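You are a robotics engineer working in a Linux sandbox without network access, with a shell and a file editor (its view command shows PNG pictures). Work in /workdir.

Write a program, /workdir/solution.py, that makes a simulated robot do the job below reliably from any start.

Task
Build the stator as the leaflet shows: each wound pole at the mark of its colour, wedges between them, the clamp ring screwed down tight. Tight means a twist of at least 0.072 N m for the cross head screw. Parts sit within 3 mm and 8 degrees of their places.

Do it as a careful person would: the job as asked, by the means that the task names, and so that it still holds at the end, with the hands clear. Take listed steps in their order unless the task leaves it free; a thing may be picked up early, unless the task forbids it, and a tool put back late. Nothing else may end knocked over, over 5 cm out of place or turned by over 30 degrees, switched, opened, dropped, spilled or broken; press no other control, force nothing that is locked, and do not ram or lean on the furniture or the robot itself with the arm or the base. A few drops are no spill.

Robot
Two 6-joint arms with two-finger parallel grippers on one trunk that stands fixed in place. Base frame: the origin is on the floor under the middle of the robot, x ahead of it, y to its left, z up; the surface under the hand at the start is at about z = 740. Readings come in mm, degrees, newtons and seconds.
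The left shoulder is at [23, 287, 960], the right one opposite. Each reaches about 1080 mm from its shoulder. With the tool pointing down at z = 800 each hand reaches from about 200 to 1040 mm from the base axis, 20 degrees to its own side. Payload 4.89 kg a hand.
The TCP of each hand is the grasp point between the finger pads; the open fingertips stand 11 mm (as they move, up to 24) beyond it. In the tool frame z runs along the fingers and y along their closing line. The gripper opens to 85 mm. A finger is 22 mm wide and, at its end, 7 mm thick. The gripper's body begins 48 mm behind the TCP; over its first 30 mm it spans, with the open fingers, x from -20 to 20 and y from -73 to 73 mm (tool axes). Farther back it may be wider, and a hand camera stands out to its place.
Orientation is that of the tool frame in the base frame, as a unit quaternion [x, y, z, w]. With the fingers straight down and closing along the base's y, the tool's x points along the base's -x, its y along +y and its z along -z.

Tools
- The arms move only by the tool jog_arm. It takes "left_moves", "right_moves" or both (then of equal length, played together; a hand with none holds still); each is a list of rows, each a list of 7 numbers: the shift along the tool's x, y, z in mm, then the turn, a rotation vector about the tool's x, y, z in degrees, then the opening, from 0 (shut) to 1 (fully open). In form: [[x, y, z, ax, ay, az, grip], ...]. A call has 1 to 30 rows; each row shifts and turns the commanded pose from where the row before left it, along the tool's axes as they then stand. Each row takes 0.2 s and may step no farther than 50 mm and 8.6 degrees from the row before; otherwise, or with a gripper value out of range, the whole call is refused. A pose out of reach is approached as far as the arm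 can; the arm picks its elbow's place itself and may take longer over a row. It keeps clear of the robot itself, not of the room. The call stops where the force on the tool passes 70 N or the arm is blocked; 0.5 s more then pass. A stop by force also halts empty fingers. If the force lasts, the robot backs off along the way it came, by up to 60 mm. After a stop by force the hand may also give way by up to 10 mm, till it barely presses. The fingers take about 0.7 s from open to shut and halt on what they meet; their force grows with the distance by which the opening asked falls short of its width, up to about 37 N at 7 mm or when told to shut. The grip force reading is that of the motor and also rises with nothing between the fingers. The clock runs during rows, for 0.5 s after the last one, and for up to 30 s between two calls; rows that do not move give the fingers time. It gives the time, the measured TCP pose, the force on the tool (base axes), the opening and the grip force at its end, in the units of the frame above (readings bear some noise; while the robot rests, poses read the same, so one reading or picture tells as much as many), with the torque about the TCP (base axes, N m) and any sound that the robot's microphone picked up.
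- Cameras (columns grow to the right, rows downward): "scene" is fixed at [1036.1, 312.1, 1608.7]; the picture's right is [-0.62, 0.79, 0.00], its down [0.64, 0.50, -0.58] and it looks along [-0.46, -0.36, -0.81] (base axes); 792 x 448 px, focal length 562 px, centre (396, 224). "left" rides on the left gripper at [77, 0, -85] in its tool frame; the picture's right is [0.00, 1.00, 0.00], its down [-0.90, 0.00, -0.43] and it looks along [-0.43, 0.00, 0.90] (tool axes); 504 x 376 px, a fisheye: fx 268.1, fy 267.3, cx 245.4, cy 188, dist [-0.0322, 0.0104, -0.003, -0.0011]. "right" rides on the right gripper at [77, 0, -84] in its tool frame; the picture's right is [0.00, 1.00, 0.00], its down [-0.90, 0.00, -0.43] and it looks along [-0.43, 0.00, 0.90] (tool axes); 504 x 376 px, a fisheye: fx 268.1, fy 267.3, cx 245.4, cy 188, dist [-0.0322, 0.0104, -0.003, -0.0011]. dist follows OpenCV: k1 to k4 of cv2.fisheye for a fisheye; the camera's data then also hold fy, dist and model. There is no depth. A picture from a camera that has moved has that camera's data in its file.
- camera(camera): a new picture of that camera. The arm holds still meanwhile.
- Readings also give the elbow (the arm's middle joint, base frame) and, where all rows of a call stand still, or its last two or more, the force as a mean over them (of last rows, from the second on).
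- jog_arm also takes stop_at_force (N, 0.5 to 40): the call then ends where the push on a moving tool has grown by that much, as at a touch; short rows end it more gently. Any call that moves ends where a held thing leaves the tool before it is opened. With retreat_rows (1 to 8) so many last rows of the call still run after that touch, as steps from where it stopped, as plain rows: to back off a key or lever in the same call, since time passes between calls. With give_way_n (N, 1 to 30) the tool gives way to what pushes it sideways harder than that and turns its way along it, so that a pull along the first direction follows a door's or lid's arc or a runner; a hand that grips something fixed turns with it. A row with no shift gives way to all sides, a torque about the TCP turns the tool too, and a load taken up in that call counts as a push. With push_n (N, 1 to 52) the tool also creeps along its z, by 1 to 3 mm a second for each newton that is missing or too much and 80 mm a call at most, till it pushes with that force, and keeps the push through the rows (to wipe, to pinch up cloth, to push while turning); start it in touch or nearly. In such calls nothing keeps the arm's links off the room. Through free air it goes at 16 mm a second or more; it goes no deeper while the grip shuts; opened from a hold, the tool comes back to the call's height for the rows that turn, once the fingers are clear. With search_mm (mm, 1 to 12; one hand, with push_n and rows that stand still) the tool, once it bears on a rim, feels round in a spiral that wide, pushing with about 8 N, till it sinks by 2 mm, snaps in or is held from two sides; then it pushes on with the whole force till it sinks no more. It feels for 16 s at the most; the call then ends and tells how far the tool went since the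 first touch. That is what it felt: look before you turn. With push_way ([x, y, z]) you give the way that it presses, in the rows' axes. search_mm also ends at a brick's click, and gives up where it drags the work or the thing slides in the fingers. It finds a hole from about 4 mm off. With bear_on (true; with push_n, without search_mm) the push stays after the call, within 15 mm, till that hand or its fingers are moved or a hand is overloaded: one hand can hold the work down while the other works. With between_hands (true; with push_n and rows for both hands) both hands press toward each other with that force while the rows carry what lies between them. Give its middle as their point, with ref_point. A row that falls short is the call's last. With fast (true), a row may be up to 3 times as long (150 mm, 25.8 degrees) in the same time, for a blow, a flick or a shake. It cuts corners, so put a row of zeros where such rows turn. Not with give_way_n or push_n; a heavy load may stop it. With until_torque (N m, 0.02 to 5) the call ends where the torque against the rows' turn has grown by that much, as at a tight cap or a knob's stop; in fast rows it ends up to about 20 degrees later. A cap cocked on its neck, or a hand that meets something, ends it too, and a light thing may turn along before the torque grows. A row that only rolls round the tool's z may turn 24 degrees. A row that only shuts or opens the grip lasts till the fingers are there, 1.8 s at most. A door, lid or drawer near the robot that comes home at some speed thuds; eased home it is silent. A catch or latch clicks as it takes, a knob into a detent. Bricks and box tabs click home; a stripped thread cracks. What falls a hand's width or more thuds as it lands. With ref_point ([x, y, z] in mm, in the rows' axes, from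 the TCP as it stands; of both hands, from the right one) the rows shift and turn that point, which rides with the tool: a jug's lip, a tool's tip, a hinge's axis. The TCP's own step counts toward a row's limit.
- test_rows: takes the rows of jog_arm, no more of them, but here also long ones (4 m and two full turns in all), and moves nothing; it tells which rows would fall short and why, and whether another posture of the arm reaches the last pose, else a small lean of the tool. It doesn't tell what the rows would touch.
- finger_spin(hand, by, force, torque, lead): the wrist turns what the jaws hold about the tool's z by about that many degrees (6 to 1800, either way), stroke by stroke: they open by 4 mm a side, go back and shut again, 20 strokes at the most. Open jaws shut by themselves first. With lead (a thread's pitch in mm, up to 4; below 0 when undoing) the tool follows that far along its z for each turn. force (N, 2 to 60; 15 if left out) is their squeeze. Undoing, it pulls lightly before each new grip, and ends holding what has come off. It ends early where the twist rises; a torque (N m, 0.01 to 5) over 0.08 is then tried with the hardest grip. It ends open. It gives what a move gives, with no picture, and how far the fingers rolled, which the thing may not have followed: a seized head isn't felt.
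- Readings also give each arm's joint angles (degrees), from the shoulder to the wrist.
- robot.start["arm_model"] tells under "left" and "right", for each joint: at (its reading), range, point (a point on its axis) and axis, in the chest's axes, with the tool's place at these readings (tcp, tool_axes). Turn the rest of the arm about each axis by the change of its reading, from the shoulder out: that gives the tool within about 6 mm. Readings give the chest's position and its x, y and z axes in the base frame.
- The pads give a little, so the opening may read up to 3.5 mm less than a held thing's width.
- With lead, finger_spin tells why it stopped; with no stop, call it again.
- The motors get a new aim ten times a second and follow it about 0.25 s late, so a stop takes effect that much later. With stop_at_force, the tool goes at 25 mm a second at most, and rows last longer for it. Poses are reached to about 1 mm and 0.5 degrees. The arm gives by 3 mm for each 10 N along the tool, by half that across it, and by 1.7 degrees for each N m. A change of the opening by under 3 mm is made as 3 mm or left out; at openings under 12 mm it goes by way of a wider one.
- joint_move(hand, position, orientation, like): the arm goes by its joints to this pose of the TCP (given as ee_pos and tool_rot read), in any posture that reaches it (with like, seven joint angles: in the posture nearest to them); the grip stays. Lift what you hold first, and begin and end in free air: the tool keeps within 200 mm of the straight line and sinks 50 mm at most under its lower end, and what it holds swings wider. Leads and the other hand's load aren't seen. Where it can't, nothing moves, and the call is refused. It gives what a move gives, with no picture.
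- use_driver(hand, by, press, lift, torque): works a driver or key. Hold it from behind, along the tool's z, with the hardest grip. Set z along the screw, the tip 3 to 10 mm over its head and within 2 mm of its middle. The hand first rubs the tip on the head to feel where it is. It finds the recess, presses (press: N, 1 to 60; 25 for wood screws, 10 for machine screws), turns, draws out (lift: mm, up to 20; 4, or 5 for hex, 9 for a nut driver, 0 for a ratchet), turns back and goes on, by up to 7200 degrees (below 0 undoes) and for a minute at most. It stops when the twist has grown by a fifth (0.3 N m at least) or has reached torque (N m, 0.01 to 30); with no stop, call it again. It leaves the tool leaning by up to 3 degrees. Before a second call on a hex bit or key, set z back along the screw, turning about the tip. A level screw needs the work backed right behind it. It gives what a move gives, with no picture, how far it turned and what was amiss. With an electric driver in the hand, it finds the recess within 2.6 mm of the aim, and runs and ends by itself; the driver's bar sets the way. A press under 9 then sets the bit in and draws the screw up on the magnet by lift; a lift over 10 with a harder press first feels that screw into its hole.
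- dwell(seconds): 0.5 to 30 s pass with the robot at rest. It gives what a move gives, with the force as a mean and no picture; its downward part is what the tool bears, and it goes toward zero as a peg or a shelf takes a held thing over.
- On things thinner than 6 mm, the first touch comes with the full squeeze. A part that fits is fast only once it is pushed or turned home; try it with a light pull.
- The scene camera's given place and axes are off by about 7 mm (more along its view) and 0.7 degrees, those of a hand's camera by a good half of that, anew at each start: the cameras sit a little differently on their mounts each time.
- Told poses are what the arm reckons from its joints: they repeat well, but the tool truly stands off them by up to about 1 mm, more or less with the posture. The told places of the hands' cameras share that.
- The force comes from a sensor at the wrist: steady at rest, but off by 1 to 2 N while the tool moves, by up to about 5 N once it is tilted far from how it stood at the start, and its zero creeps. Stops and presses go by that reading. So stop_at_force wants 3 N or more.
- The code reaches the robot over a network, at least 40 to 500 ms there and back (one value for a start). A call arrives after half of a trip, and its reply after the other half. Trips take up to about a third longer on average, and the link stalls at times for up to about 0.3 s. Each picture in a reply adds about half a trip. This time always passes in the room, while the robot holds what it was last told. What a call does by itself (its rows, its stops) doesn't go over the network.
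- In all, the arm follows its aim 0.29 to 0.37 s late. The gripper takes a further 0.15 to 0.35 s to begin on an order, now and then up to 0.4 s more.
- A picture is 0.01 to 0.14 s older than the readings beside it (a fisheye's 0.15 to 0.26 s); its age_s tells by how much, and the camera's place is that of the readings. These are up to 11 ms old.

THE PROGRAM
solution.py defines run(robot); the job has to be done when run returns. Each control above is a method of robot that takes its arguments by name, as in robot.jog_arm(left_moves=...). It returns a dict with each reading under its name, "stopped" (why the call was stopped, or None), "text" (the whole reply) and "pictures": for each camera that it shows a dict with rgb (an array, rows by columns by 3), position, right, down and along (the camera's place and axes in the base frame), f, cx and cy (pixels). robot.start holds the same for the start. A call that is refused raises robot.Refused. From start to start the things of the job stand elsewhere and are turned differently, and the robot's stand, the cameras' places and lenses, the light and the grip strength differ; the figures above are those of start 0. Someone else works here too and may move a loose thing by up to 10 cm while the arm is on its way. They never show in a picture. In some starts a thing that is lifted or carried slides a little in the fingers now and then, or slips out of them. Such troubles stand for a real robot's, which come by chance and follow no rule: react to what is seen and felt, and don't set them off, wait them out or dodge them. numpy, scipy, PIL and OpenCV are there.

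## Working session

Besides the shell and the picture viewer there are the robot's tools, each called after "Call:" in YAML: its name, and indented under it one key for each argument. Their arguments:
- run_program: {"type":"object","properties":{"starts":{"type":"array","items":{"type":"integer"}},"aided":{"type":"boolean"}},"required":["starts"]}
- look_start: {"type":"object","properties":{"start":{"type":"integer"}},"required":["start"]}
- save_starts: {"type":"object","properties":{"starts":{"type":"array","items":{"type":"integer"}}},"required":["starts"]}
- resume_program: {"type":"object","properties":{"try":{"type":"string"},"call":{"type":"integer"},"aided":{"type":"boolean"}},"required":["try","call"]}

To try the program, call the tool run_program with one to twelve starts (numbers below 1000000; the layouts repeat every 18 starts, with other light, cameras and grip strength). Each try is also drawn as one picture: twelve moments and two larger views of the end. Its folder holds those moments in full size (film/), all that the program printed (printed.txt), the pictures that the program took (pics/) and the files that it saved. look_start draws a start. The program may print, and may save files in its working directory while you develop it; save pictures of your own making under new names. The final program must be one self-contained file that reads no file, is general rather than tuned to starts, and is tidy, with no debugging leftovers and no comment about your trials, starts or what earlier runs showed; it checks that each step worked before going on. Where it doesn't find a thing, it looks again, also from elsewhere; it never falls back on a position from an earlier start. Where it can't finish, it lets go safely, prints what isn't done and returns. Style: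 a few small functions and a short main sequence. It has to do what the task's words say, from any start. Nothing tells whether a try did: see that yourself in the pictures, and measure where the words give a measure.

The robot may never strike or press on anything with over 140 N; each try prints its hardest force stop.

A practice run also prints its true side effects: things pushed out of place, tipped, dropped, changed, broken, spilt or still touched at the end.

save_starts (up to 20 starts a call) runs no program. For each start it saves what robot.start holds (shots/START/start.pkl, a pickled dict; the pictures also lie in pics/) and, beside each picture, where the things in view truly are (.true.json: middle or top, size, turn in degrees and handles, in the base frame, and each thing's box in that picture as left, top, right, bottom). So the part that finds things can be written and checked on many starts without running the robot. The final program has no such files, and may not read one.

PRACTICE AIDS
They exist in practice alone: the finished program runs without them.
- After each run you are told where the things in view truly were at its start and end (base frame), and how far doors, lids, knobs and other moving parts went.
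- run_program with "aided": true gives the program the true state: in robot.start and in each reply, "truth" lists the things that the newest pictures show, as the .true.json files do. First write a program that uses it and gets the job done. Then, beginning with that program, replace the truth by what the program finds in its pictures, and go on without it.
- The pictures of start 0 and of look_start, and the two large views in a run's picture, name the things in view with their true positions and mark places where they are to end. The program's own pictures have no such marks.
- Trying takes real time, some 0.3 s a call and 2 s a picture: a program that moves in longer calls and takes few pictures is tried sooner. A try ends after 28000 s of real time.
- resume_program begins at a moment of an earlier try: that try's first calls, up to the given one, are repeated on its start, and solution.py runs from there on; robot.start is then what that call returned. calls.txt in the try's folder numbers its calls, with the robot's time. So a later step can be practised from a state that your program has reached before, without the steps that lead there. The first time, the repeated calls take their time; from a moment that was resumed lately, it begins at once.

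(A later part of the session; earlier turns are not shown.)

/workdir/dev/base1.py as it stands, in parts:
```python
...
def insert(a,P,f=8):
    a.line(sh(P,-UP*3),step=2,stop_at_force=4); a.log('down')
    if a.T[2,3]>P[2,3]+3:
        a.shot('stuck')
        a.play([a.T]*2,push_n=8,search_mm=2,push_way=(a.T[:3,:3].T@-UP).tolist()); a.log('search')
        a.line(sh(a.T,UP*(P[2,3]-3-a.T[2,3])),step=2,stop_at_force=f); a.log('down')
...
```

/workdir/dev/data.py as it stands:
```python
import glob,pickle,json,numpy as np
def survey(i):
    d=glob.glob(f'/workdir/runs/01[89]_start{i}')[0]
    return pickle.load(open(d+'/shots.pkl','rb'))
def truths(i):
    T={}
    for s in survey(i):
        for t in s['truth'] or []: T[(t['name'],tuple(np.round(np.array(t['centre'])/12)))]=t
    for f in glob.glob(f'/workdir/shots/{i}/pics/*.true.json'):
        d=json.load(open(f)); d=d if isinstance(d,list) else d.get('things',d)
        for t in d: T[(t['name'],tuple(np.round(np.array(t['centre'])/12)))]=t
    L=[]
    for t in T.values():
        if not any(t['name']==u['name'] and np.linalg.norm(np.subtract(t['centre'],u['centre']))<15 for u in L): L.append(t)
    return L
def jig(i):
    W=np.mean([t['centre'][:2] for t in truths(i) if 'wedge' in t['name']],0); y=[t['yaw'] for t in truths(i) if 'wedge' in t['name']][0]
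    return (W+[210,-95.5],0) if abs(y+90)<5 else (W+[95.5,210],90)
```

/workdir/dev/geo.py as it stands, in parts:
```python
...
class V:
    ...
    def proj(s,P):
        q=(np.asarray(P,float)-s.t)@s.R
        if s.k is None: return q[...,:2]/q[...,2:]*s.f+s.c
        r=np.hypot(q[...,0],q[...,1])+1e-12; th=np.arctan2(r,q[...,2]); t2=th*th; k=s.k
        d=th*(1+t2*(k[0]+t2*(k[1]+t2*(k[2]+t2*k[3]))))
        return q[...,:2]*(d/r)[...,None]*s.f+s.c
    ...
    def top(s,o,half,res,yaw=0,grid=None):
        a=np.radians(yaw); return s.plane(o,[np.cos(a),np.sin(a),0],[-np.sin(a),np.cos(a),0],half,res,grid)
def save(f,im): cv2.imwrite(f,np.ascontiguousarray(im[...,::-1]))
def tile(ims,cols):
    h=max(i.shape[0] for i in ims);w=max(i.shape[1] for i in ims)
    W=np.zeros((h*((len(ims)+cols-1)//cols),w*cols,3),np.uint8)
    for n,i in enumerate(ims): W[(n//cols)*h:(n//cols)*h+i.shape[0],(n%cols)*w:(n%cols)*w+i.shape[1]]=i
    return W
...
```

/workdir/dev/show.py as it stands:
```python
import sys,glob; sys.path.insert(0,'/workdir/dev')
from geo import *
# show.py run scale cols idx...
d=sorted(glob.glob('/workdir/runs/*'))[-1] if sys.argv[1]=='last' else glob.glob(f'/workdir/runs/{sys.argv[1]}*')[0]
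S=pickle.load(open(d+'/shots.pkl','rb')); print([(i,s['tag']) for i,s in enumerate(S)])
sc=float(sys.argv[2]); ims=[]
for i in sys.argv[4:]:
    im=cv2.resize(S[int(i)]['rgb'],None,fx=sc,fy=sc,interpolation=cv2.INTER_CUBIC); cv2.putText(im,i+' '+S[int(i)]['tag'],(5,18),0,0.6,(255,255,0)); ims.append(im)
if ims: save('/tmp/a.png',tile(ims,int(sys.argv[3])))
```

```bash
cd /workdir; cat > /tmp/m.py <<'E'
import sys; sys.path.insert(0,'/workdir/dev')
from data import *; from geo import *
for i in (1,4):
    S=survey(i)
    save(f'/tmp/s{i}.png',tile([s['rgb'] for s in S],3))
    for t in truths(i): print(i,t['name'],t['centre'],t['size'],t['yaw'],t['tilt'])
E
python3 /tmp/m.py; cat runs/017_start1/calls.txt | tail -5; python3 -c "import cv2,scipy,numpy;print(cv2.__version__,scipy.__version__,numpy.__version__)"; nproc
```

```text
1 insulating disc [818.0, -200.0, 749.0] [97.0, 97.0, 18.0] 121.0 0
1 red wound pole [754.0, 17.0, 768.0] [32.0, 32.0, 57.0] -112.0 0
1 yellow wound pole [802.0, -80.0, 768.0] [32.0, 32.0, 57.0] -70.0 0
1 blue wound pole [950.0, -95.0, 768.0] [32.0, 32.0, 57.0] -57.0 0
1 red wound pole [862.0, -67.0, 768.0] [32.0, 32.0, 57.0] -67.0 0
1 yellow wound pole [743.0, 95.0, 768.0] [32.0, 32.0, 57.0] -119.0 0
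1 blue wound pole [920.0, 66.0, 768.0] [32.0, 32.0, 57.0] -103.0 0
1 slot wedge [500.0, 6.0, 771.0] [14.0, 21.0, 55.0] -90.0 0
1 slot wedge [450.0, 6.0, 771.0] [14.0, 21.0, 55.0] -90.0 0
1 slot wedge [400.0, 6.0, 771.0] [14.0, 21.0, 55.0] -90.0 0
1 slot wedge [500.0, -44.0, 771.0] [14.0, 21.0, 55.0] -90.0 0
1 slot wedge [450.0, -44.0, 771.0] [14.0, 21.0, 55.0] -90.0 0
1 slot wedge [400.0, -44.0, 771.0] [14.0, 21.0, 55.0] -90.0 0
1 clamp ring [453.0, -192.0, 745.0] [148.0, 151.0, 10.0] -114.0 0
1 cross head screw [506.0, 75.0, 753.0] [9.0, 9.0, 18.0] -180.0 0
1 cross head screw [470.0, 75.0, 753.0] [9.0, 9.0, 18.0] -180.0 0
1 cross screwdriver [945.0, -177.0, 848.0] [204.0, 34.0, 31.0] 161.0 87
1 leaflet [706.0, -434.0, 873.0] [420.0, 193.0, 265.0] 175.0 0
4 insulating disc [962.0, 82.0, 749.0] [97.0, 97.0, 18.0] 0.0 0
4 red wound pole [740.0, -6.0, 768.0] [32.0, 32.0, 57.0] -12.0 0
4 yellow wound pole [833.0, 98.0, 768.0] [32.0, 32.0, 57.0] 23.0 0
4 blue wound pole [868.0, 216.0, 768.0] [32.0, 32.0, 57.0] -4.0 0
4 red wound pole [652.0, -63.0, 768.0] [32.0, 32.0, 57.0] 25.0 0
4 yellow wound pole [762.0, 113.0, 768.0] [32.0, 32.0, 57.0] 5.0 0
4 blue wound pole [859.0, 271.0, 768.0] [32.0, 32.0, 57.0] 6.0 0
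4 slot wedge [744.0, -250.0, 771.0] [14.0, 21.0, 55.0] 0.0 0
4 slot wedge [744.0, -300.0, 771.0] [14.0, 21.0, 55.0] 0.0 0
4 slot wedge [744.0, -350.0, 771.0] [14.0, 21.0, 55.0] 0.0 0
4 slot wedge [794.0, -250.0, 771.0] [14.0, 21.0, 55.0] 0.0 0
4 slot wedge [794.0, -300.0, 771.0] [14.0, 21.0, 55.0] 0.0 0
4 slot wedge [794.0, -350.0, 771.0] [14.0, 21.0, 55.0] 0.0 0
4 clamp ring [940.0, -284.0, 745.0] [148.0, 151.0, 10.0] -4.0 0
4 cross head screw [675.0, -244.0, 753.0] [9.0, 9.0, 18.0] -90.0 0
4 cross head screw [675.0, -280.0, 753.0] [9.0, 9.0, 18.0] -90.0 0
168 339.4 s jog_arm
169 340.4 s jog_arm
170 342.3 s jog_arm
171 347.9 s jog_arm
172 349.0 s jog_arm
4.12.0 1.16.1 2.3.5
2
```

View /tmp/s1.png

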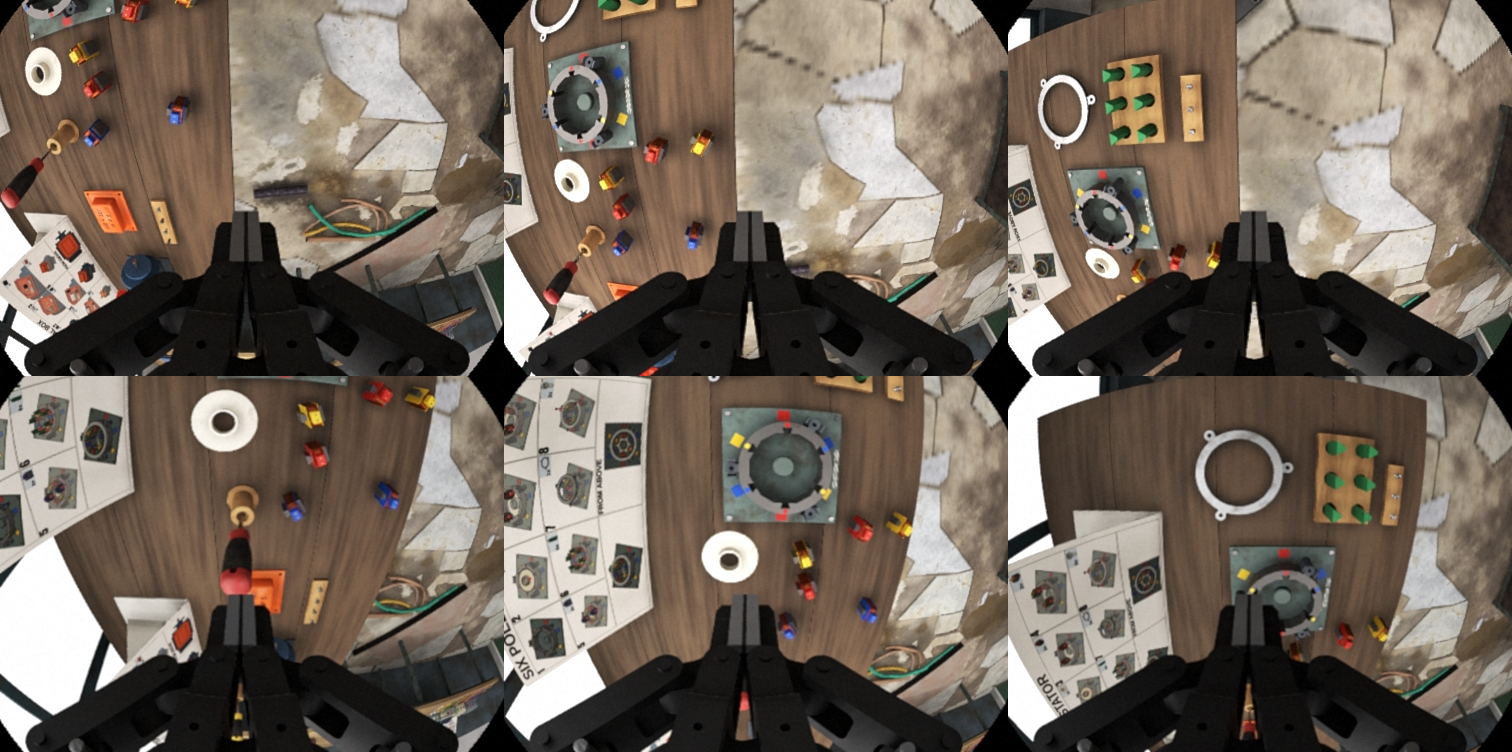

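View /tmp/s4.png

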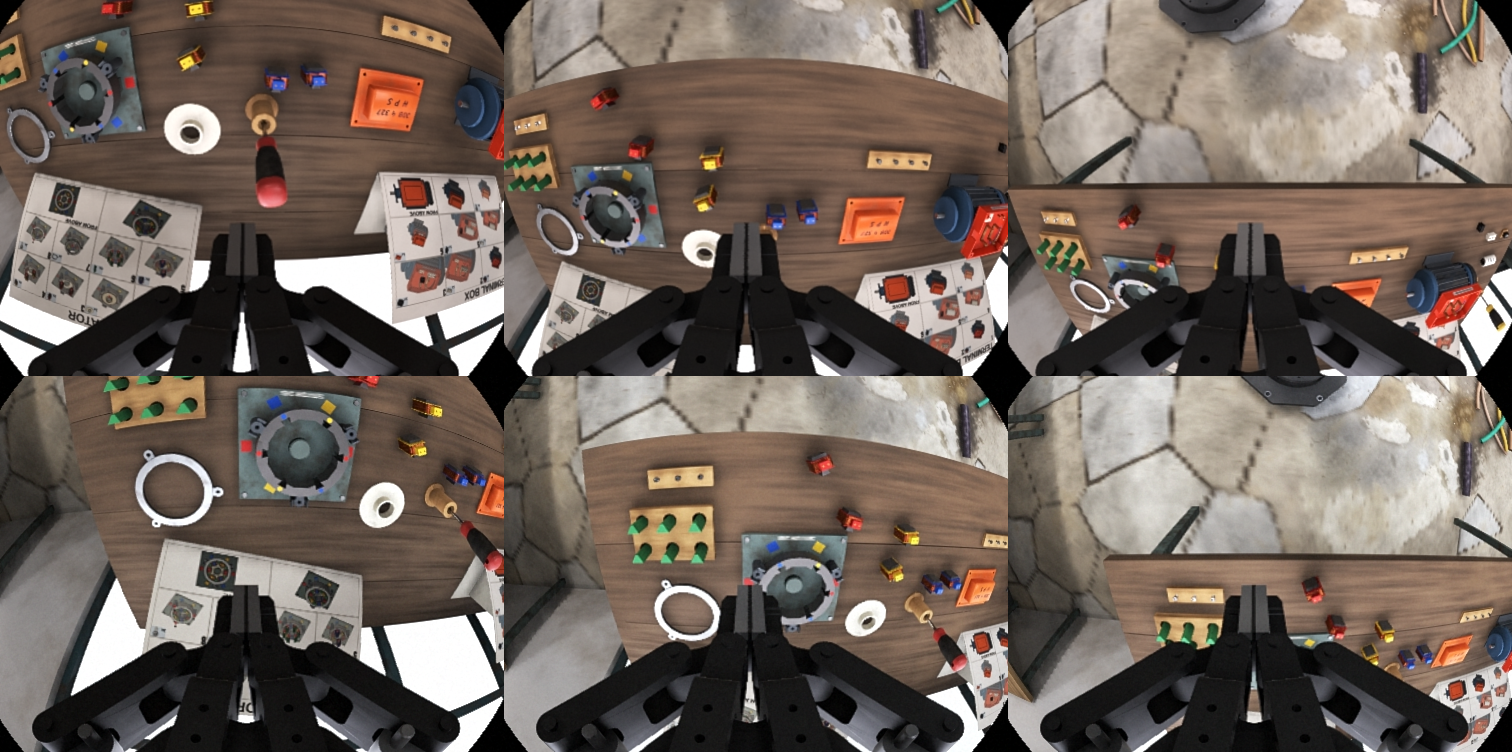

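```bash
cd /workdir; for r in 001 002 003 004 005 006 007 008 009 010; do echo $r; python3 dev/show.py $r 1 1 2>&1 | tail -1; done
```

```text
001
IndexError: list index out of range
002
FileNotFoundError: [Errno 2] No such file or directory: '/workdir/runs/002_start4/shots.pkl'
003
FileNotFoundError: [Errno 2] No such file or directory: '/workdir/runs/003_start1/shots.pkl'
004
[(0, 'leaf'), (1, 'leaf'), (2, 'leaf'), (3, 'housing'), (4, 'housing'), (5, 'housing'), (6, 'pole'), (7, 'pole'), (8, 'wedge'), (9, 'screw'), (10, 'ring'), (11, 'scene')]
005
[(0, 'housing'), (1, 'pole top'), (2, 'pole side'), (3, 'pole shoe'), (4, 'pole dove'), (5, 'wedge top'), (6, 'wedge side'), (7, 'screw top'), (8, 'screw side'), (9, 'ring top'), (10, 'ring side'), (11, 'lug'), (12, 'disc'), (13, 'housing')]
006
[(0, 'hand'), (1, 'hand'), (2, 'hand'), (3, 'disc'), (4, 'placed'), (5, 'gripped'), (6, 'over'), (7, 'placed'), (8, 'gripped'), (9, 'over'), (10, 'stuck'), (11, 'placed'), (12, 'gripped'), (13, 'over'), (14, 'placed'), (15, 'gripped'), (16, 'over'), (17, 'placed')]
007
[(0, 'gripped'), (1, 'over'), (2, 'placed'), (3, 'gripped'), (4, 'over'), (5, 'placed'), (6, 'wedge'), (7, 'over'), (8, 'placed'), (9, 'wedge'), (10, 'over'), (11, 'stuck'), (12, 'placed')]
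008
[(0, 'ring'), (1, 'up'), (2, 'over'), (3, 'down'), (4, 'placed'), (5, 'screw'), (6, 'screw'), (7, 'over'), (8, 'down')]
009
[(0, 'placed'), (1, 'down'), (2, 'open'), (3, 'down'), (4, 'open'), (5, 'down'), (6, 'open'), (7, 'top'), (8, 'top')]
010
[(0, 'driver')]
```

```bash
cd /workdir; python3 dev/show.py 005 1 4 0 1 2 3 4 5 6 7 8 9 10 12 >/dev/null; cp /tmp/a.png /tmp/b.png; python3 dev/show.py 006 1 4 0 1 2 3 5 6 7 9 15 16 17 >/dev/null
```

```text
(no output)
```

View /tmp/b.png

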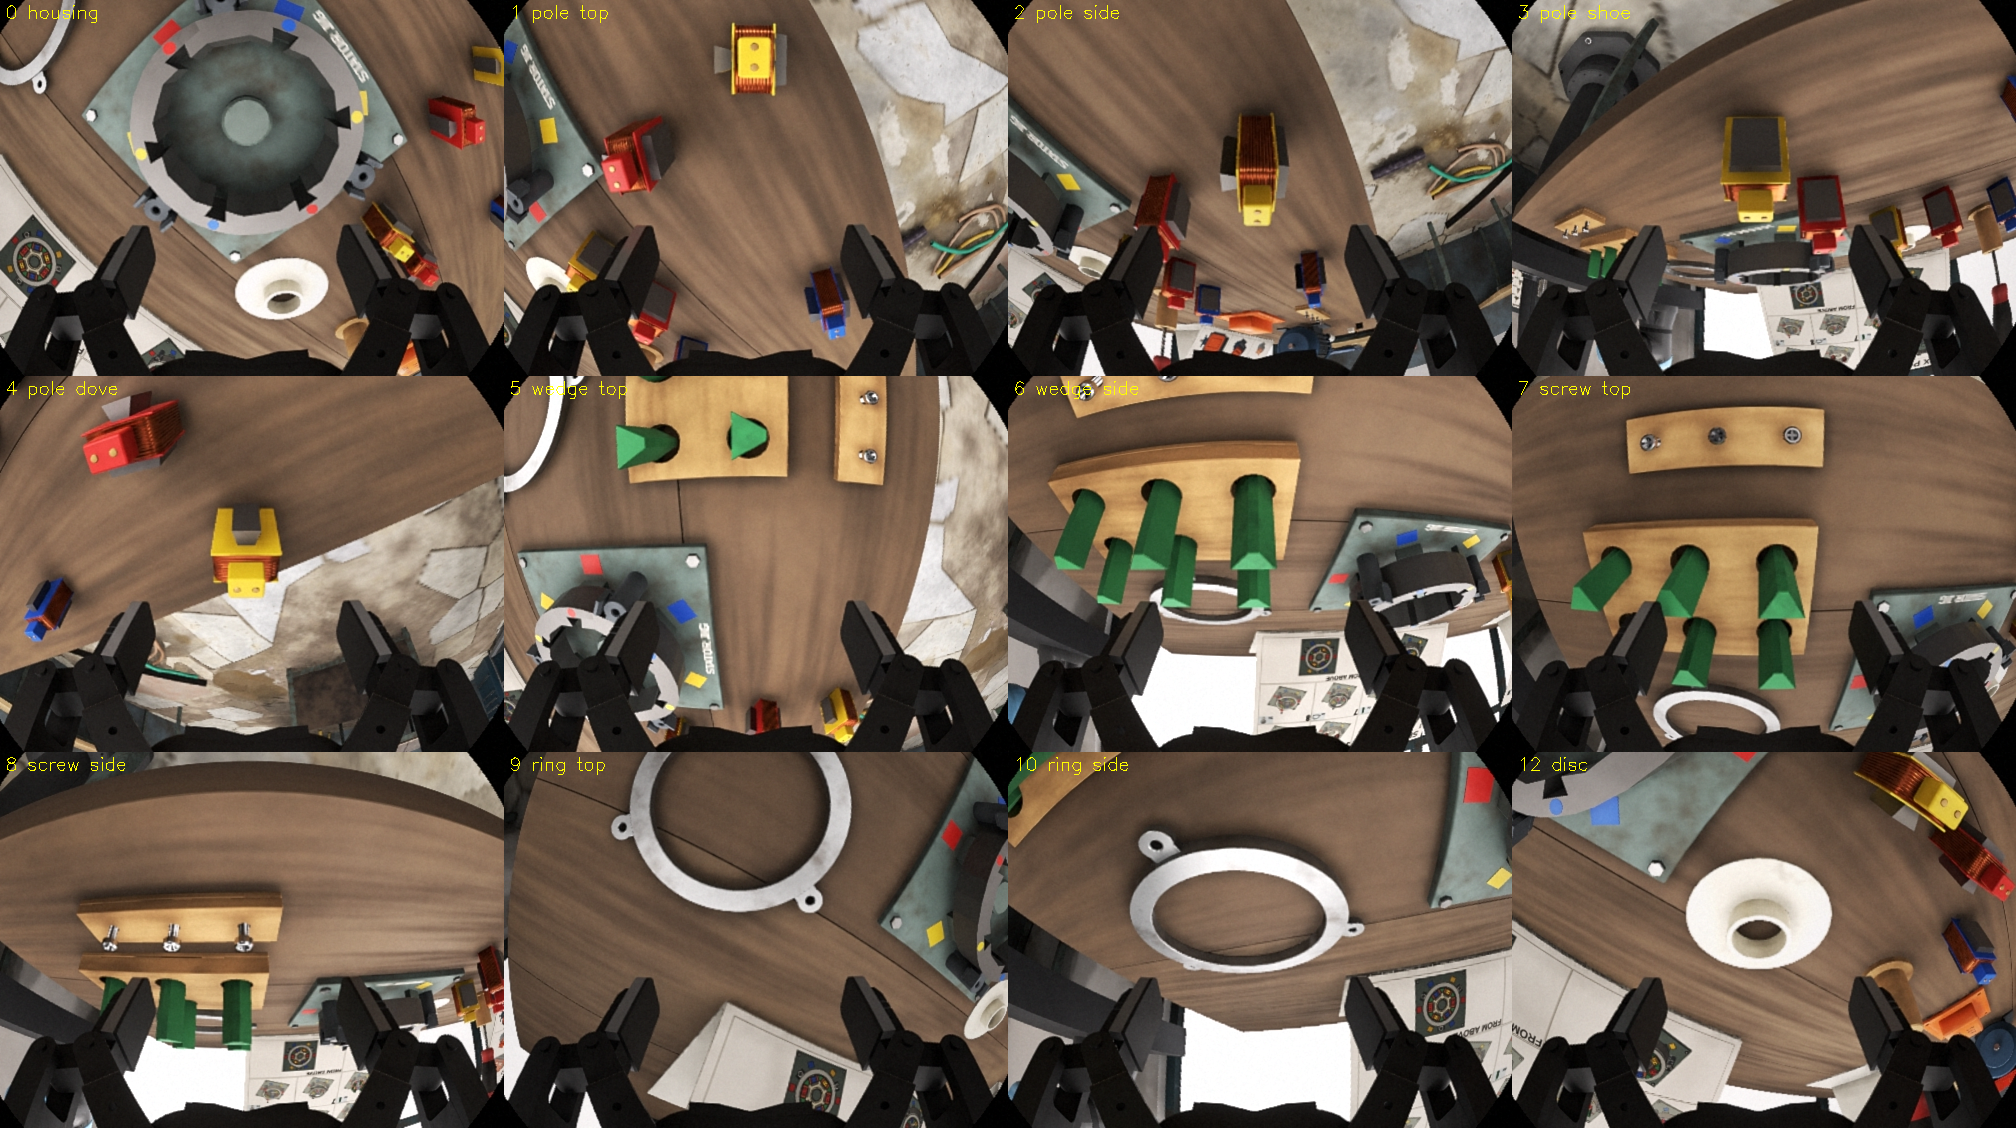

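View /tmp/a.png

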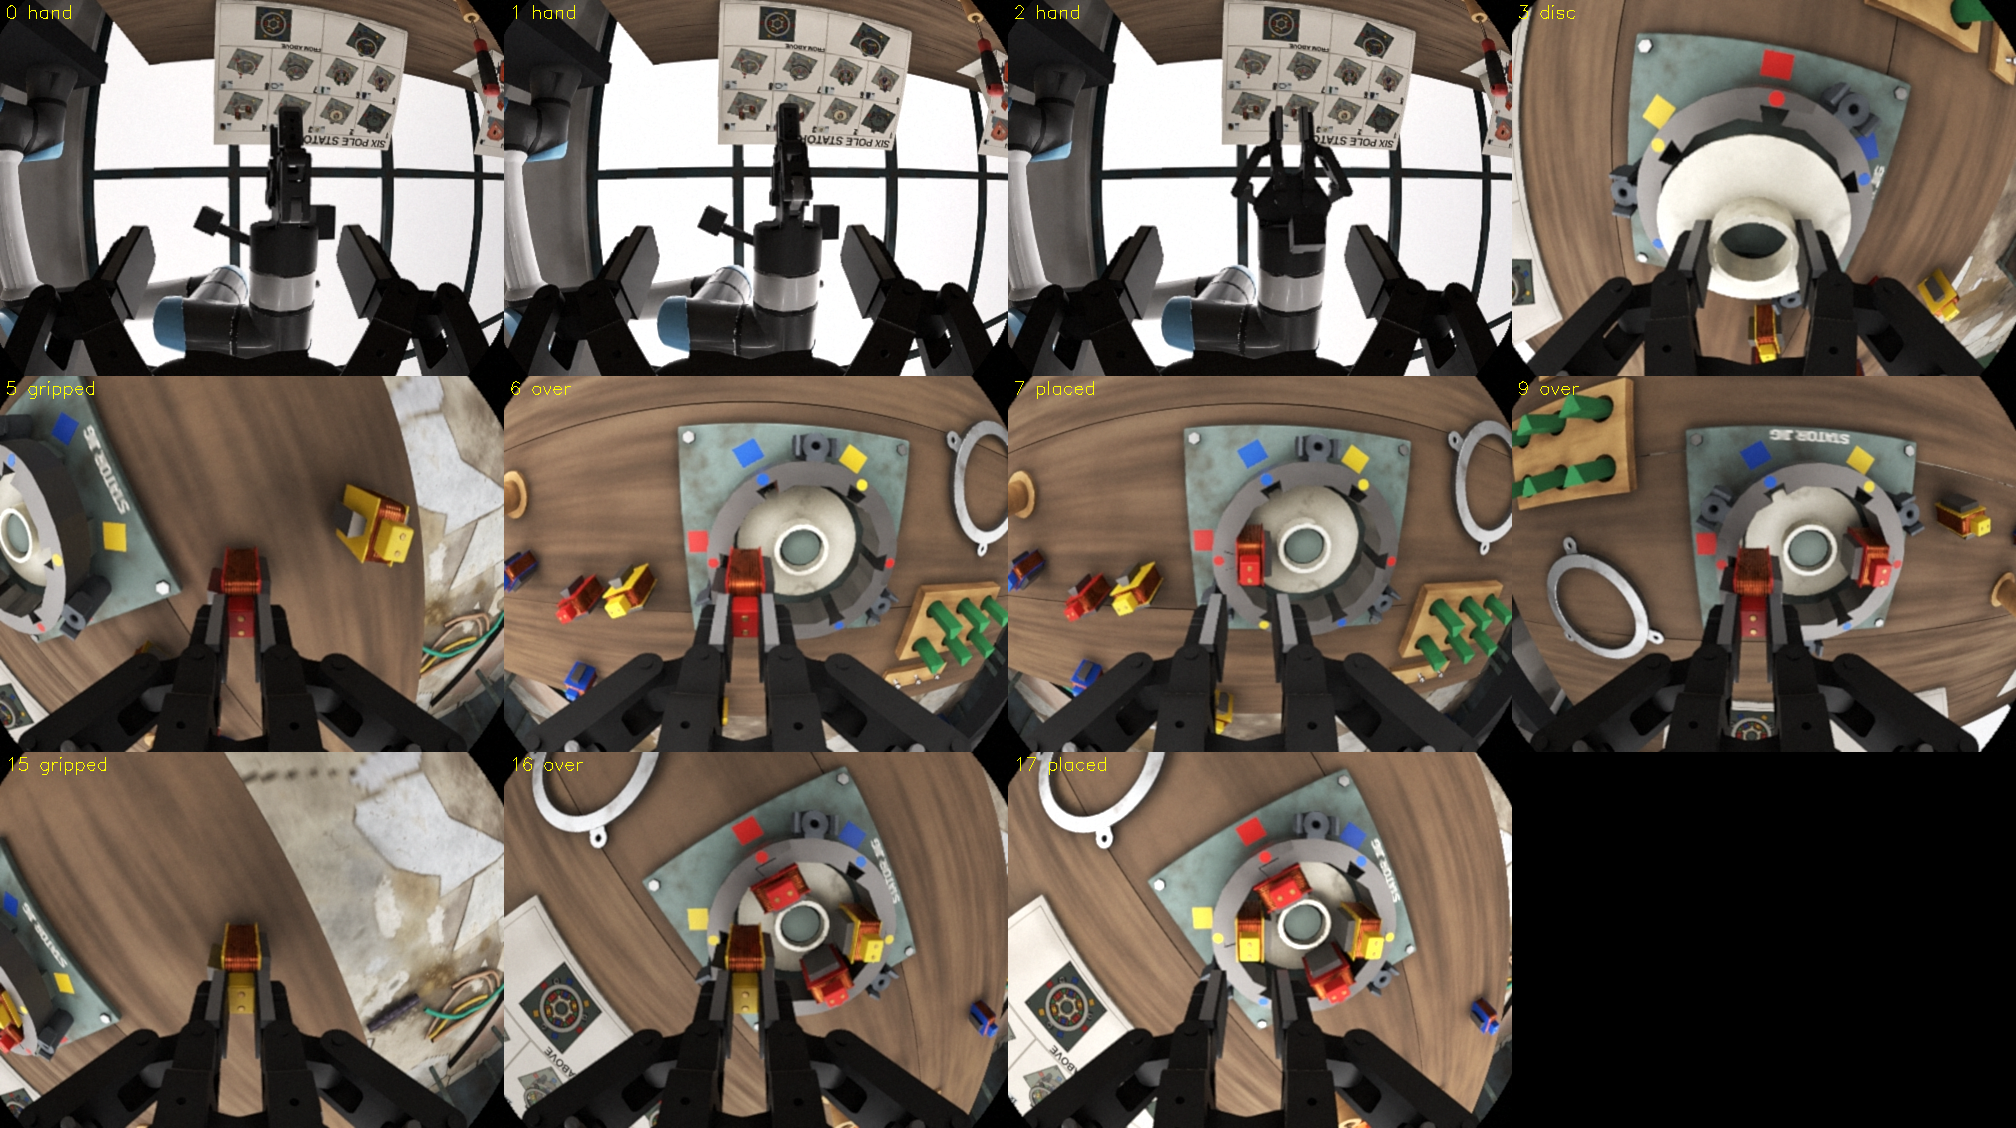

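```bash
cd /workdir; cat > /tmp/col.py <<'E'
import sys; sys.path.insert(0,'/workdir/dev')
from data import *; from geo import *
import collections
D=collections.defaultdict(list)
def pol(r,a,z): return np.array([r*np.cos(np.radians(a)),r*np.sin(np.radians(a)),z])
for i in range(18):
    S=survey(i); T=truths(i); c,y=jig(i); c=np.r_[c,0]
    pts=[]
    for t in T:
        p=np.array(t['centre']); n=t['name']
        if 'pole' in n: pts+=[(n.split()[0],[p[0],p[1],795]+pol(0,0,0))]
        if 'wedge' in n: pts+=[('green',[p[0],p[1],797]),('tray',[p[0]+25,p[1]+25,756] if 0 else [p[0]+14,p[1]+14,756])]
        if 'disc' in n: pts+=[('disc',[p[0],p[1],742]+pol(38,a,0)) for a in range(0,360,60)]+[('table',[p[0],p[1],740]+pol(62,a,0)) for a in range(0,360,60)]
        if 'ring' in n: pts+=[('ring',[p[0],p[1],750]-pol(9,t['yaw']+90,0)+pol(60,a,0)) for a in range(0,360,60)]+[('table',[p[0],p[1],740])]
        if 'driver' in n: pts+=[('cap',[p[0],p[1],940])]
    for k,n in enumerate(['red','yellow','blue']*2): pts+=[('sq'+n,c+pol(79,y+60*k,748)),('rim',c+pol(59,y+60*k+30,788))]
    pts+=[('plate',c+pol(100,y+45+90*k,748)) for k in range(4)]
    for s in S:
        v=V(s)
        for n,p in pts:
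            u=v.proj(p)
            if 60<u[0]<440 and 10<u[1]<205: D[n].append([i,s['hand']=='left',*s['rgb'][int(round(u[1])),int(round(u[0]))]])
im=np.full((900,1500,3),255,np.uint8)
for n,L in D.items():
    L=np.array(L); hsv=cv2.cvtColor(L[None,:,2:].astype(np.float32)/255,cv2.COLOR_RGB2HSV)[0]
    h=(hsv[:,0]+30)%360-30
    print(n.ljust(9),len(L),'H',np.percentile(h,[10,25,50,75,90]).round(),'S',np.percentile(hsv[:,1],[10,25,50,75,90]).round(2),'V',np.percentile(hsv[:,2],[10,25,50,75,90]).round(2))
for n in ('table','disc','rim'):
    L=np.array(D[n])
    for i in range(18):
        print(n,i,[np.median(L[(L[:,0]==i)&(L[:,1]==h),2:],0).tolist() for h in (0,1) if ((L[:,0]==i)&(L[:,1]==h)).any()])
E
python3 /tmp/col.py; cat > /tmp/o.py <<'E'
import sys; sys.path.insert(0,'/workdir/dev')
from geo import *
S=pickle.load(open('/workdir/runs/004_start1/shots.pkl','rb'))
ims=[]
for i in (3,4,5):
    ims.append(V(S[i]).top([660,-115,748],120,0.4,0,20))
S=pickle.load(open('/workdir/runs/005_start1/shots.pkl','rb'))
for i in (0,13,11):
    ims.append(V(S[i]).top([660,-115,788],120,0.4,0,20))
save('/tmp/a.png',tile(ims,3))
E
python3 /tmp/o.py
```

```text
table     252 H [22. 24. 25. 27. 29.] S [0.3  0.34 0.37 0.4  0.43] V [0.2  0.27 0.32 0.37 0.41]
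red       103 H [2. 3. 5. 7. 9.] S [0.57 0.64 0.7  0.75 0.8 ] V [0.45 0.6  0.74 0.83 0.91]
yellow    89 H [41. 45. 49. 51. 53.] S [0.55 0.63 0.68 0.73 0.77] V [0.62 0.71 0.86 0.95 1.  ]
blue      69 H [223. 225. 227. 231. 246.] S [0.36 0.47 0.57 0.66 0.73] V [0.3  0.51 0.67 0.77 0.85]
sqred     102 H [ -1.   1.   1.   4. 205.] S [0.09 0.27 0.62 0.77 0.82] V [0.2  0.35 0.5  0.64 0.73]
disc      232 H [31. 37. 43. 48. 55.] S [0.04 0.05 0.08 0.11 0.14] V [0.69 0.79 0.86 0.96 1.  ]
tray      245 H [ 28.  30.  32.  36. 101.] S [0.42 0.47 0.51 0.54 0.57] V [0.36 0.46 0.56 0.67 0.74]
rim       250 H [  0.  15.  25.  40. 212.] S [0.03 0.04 0.06 0.09 0.15] V [0.23 0.33 0.42 0.53 0.64]
sqyellow  93 H [40. 41. 45. 48. 49.] S [0.23 0.54 0.68 0.78 0.82] V [0.35 0.54 0.67 0.77 0.84]
sqblue    96 H [217. 224. 225. 226. 227.] S [0.15 0.58 0.72 0.78 0.82] V [0.28 0.35 0.44 0.57 0.65]
plate     198 H [ 86. 120. 150. 165. 173.] S [0.07 0.09 0.11 0.12 0.15] V [0.25 0.3  0.37 0.45 0.52]
green     215 H [ 90. 122. 133. 137. 140.] S [0.39 0.45 0.51 0.56 0.59] V [0.29 0.36 0.46 0.58 0.66]
ring      138 H [  0.  20.  35. 209. 236.] S [0.01 0.02 0.04 0.06 0.13] V [0.3  0.41 0.59 0.77 0.87]
cap       8 H [1. 1. 1. 2. 2.] S [0.63 0.67 0.69 0.71 0.72] V [0.42 0.46 0.64 0.72 0.74]
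table 0 [[70.0, 57.5, 46.0], [79.0, 67.0, 58.0]]
table 1 [[100.0, 82.0, 65.0], [116.0, 92.0, 75.0]]
table 2 [[99.0, 79.0, 63.0], [85.0, 66.5, 52.5]]
table 3 [[75.0, 60.0, 48.0], [76.5, 61.0, 50.5]]
table 4 [[99.0, 80.0, 69.0], [92.5, 74.0, 64.0]]
table 5 [[78.5, 62.0, 49.0], [96.0, 75.0, 60.0]]
table 6 [[94.0, 72.0, 56.0], [67.5, 51.0, 37.5]]
table 7 [[74.5, 55.5, 43.5], [85.0, 64.0, 50.0]]
table 8 [[104.5, 77.5, 59.5], [108.0, 82.0, 62.0]]
table 9 [[59.0, 46.0, 39.0], [53.0, 42.0, 35.5]]
table 10 [[68.0, 50.0, 36.0], [77.0, 59.0, 46.0]]
table 11 [[86.0, 67.0, 56.0], [92.5, 72.5, 61.5]]
table 12 [[80.5, 64.0, 50.5], [98.0, 78.0, 61.0]]
table 13 [[94.0, 73.5, 59.0], [98.0, 78.0, 61.0]]
table 14 [[55.0, 44.5, 38.5], [63.0, 50.0, 44.0]]
table 15 [[42.5, 33.0, 26.0], [63.0, 51.0, 41.5]]
table 16 [[81.0, 65.5, 53.0], [100.0, 78.0, 63.0]]
table 17 [[52.0, 41.5, 33.5], [55.0, 46.0, 40.0]]
disc 0 [[207.0, 205.0, 194.0], [212.0, 217.0, 209.0]]
disc 1 [[251.0, 248.5, 238.5], [255.0, 254.5, 252.0]]
disc 2 [[249.0, 244.0, 234.5], [221.5, 216.0, 204.0]]
disc 3 [[200.0, 197.5, 189.5], [215.0, 213.0, 208.0]]
disc 4 [[253.0, 251.5, 246.5], [254.5, 252.5, 245.5]]
disc 5 [[212.0, 210.0, 201.0], [232.0, 224.0, 213.0]]
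disc 6 [[255.0, 254.5, 232.0], [198.5, 192.0, 172.0]]
disc 7 [[218.0, 205.0, 190.0], [213.0, 206.0, 192.0]]
disc 8 [[236.5, 227.5, 210.0], [253.5, 247.0, 231.0]]
disc 9 [[211.5, 200.0, 189.0], [184.5, 173.5, 158.0]]
disc 10 [[204.0, 186.0, 163.0], [222.0, 215.0, 201.0]]
disc 11 [[223.0, 221.0, 214.5], [245.5, 236.0, 229.0]]
disc 12 [[232.0, 227.0, 209.0], [249.0, 244.0, 230.0]]
disc 13 [[241.0, 236.0, 222.0], [207.0, 205.0, 196.0]]
disc 14 [[174.5, 171.5, 163.0], [193.0, 189.0, 183.0]]
disc 15 [[152.0, 146.0, 131.0], [203.0, 195.5, 178.5]]
disc 16 [[223.0, 220.0, 209.0], [255.0, 253.0, 244.0]]
disc 17 [[177.0, 169.0, 152.0], [201.0, 197.0, 188.0]]
rim 0 [[70.0, 71.5, 71.5], [153.0, 157.5, 158.5]]
rim 1 [[132.0, 128.0, 125.0], [187.5, 178.0, 173.5]]
rim 2 [[144.0, 138.0, 134.0], [102.0, 98.0, 93.0]]
rim 3 [[90.0, 87.5, 86.5], [144.5, 138.0, 138.0]]
rim 4 [[129.0, 127.0, 135.0], [125.5, 119.0, 123.5]]
rim 5 [[98.0, 93.0, 91.0], [168.0, 160.0, 156.0]]
rim 6 [[133.0, 118.0, 106.0], [63.0, 60.0, 57.0]]
rim 7 [[90.0, 82.0, 79.5], [118.0, 111.5, 108.0]]
rim 8 [[152.0, 140.0, 126.0], [118.0, 108.5, 98.0]]
rim 9 [[80.0, 77.0, 76.0], [55.5, 51.5, 51.0]]
rim 10 [[66.0, 60.0, 54.0], [128.5, 118.0, 112.0]]
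rim 11 [[122.0, 116.0, 117.0], [103.0, 96.0, 99.0]]
rim 12 [[115.5, 110.5, 103.0], [151.0, 152.0, 144.5]]
rim 13 [[118.0, 111.0, 107.5], [131.5, 122.0, 121.0]]
rim 14 [[69.5, 69.0, 71.0], [110.0, 106.0, 113.0]]
rim 15 [[49.5, 47.5, 47.5], [99.0, 94.0, 95.0]]
rim 16 [[108.5, 105.5, 102.0], [181.0, 177.0, 174.5]]
rim 17 [[59.5, 56.5, 55.0], [96.0, 93.0, 89.0]]
```

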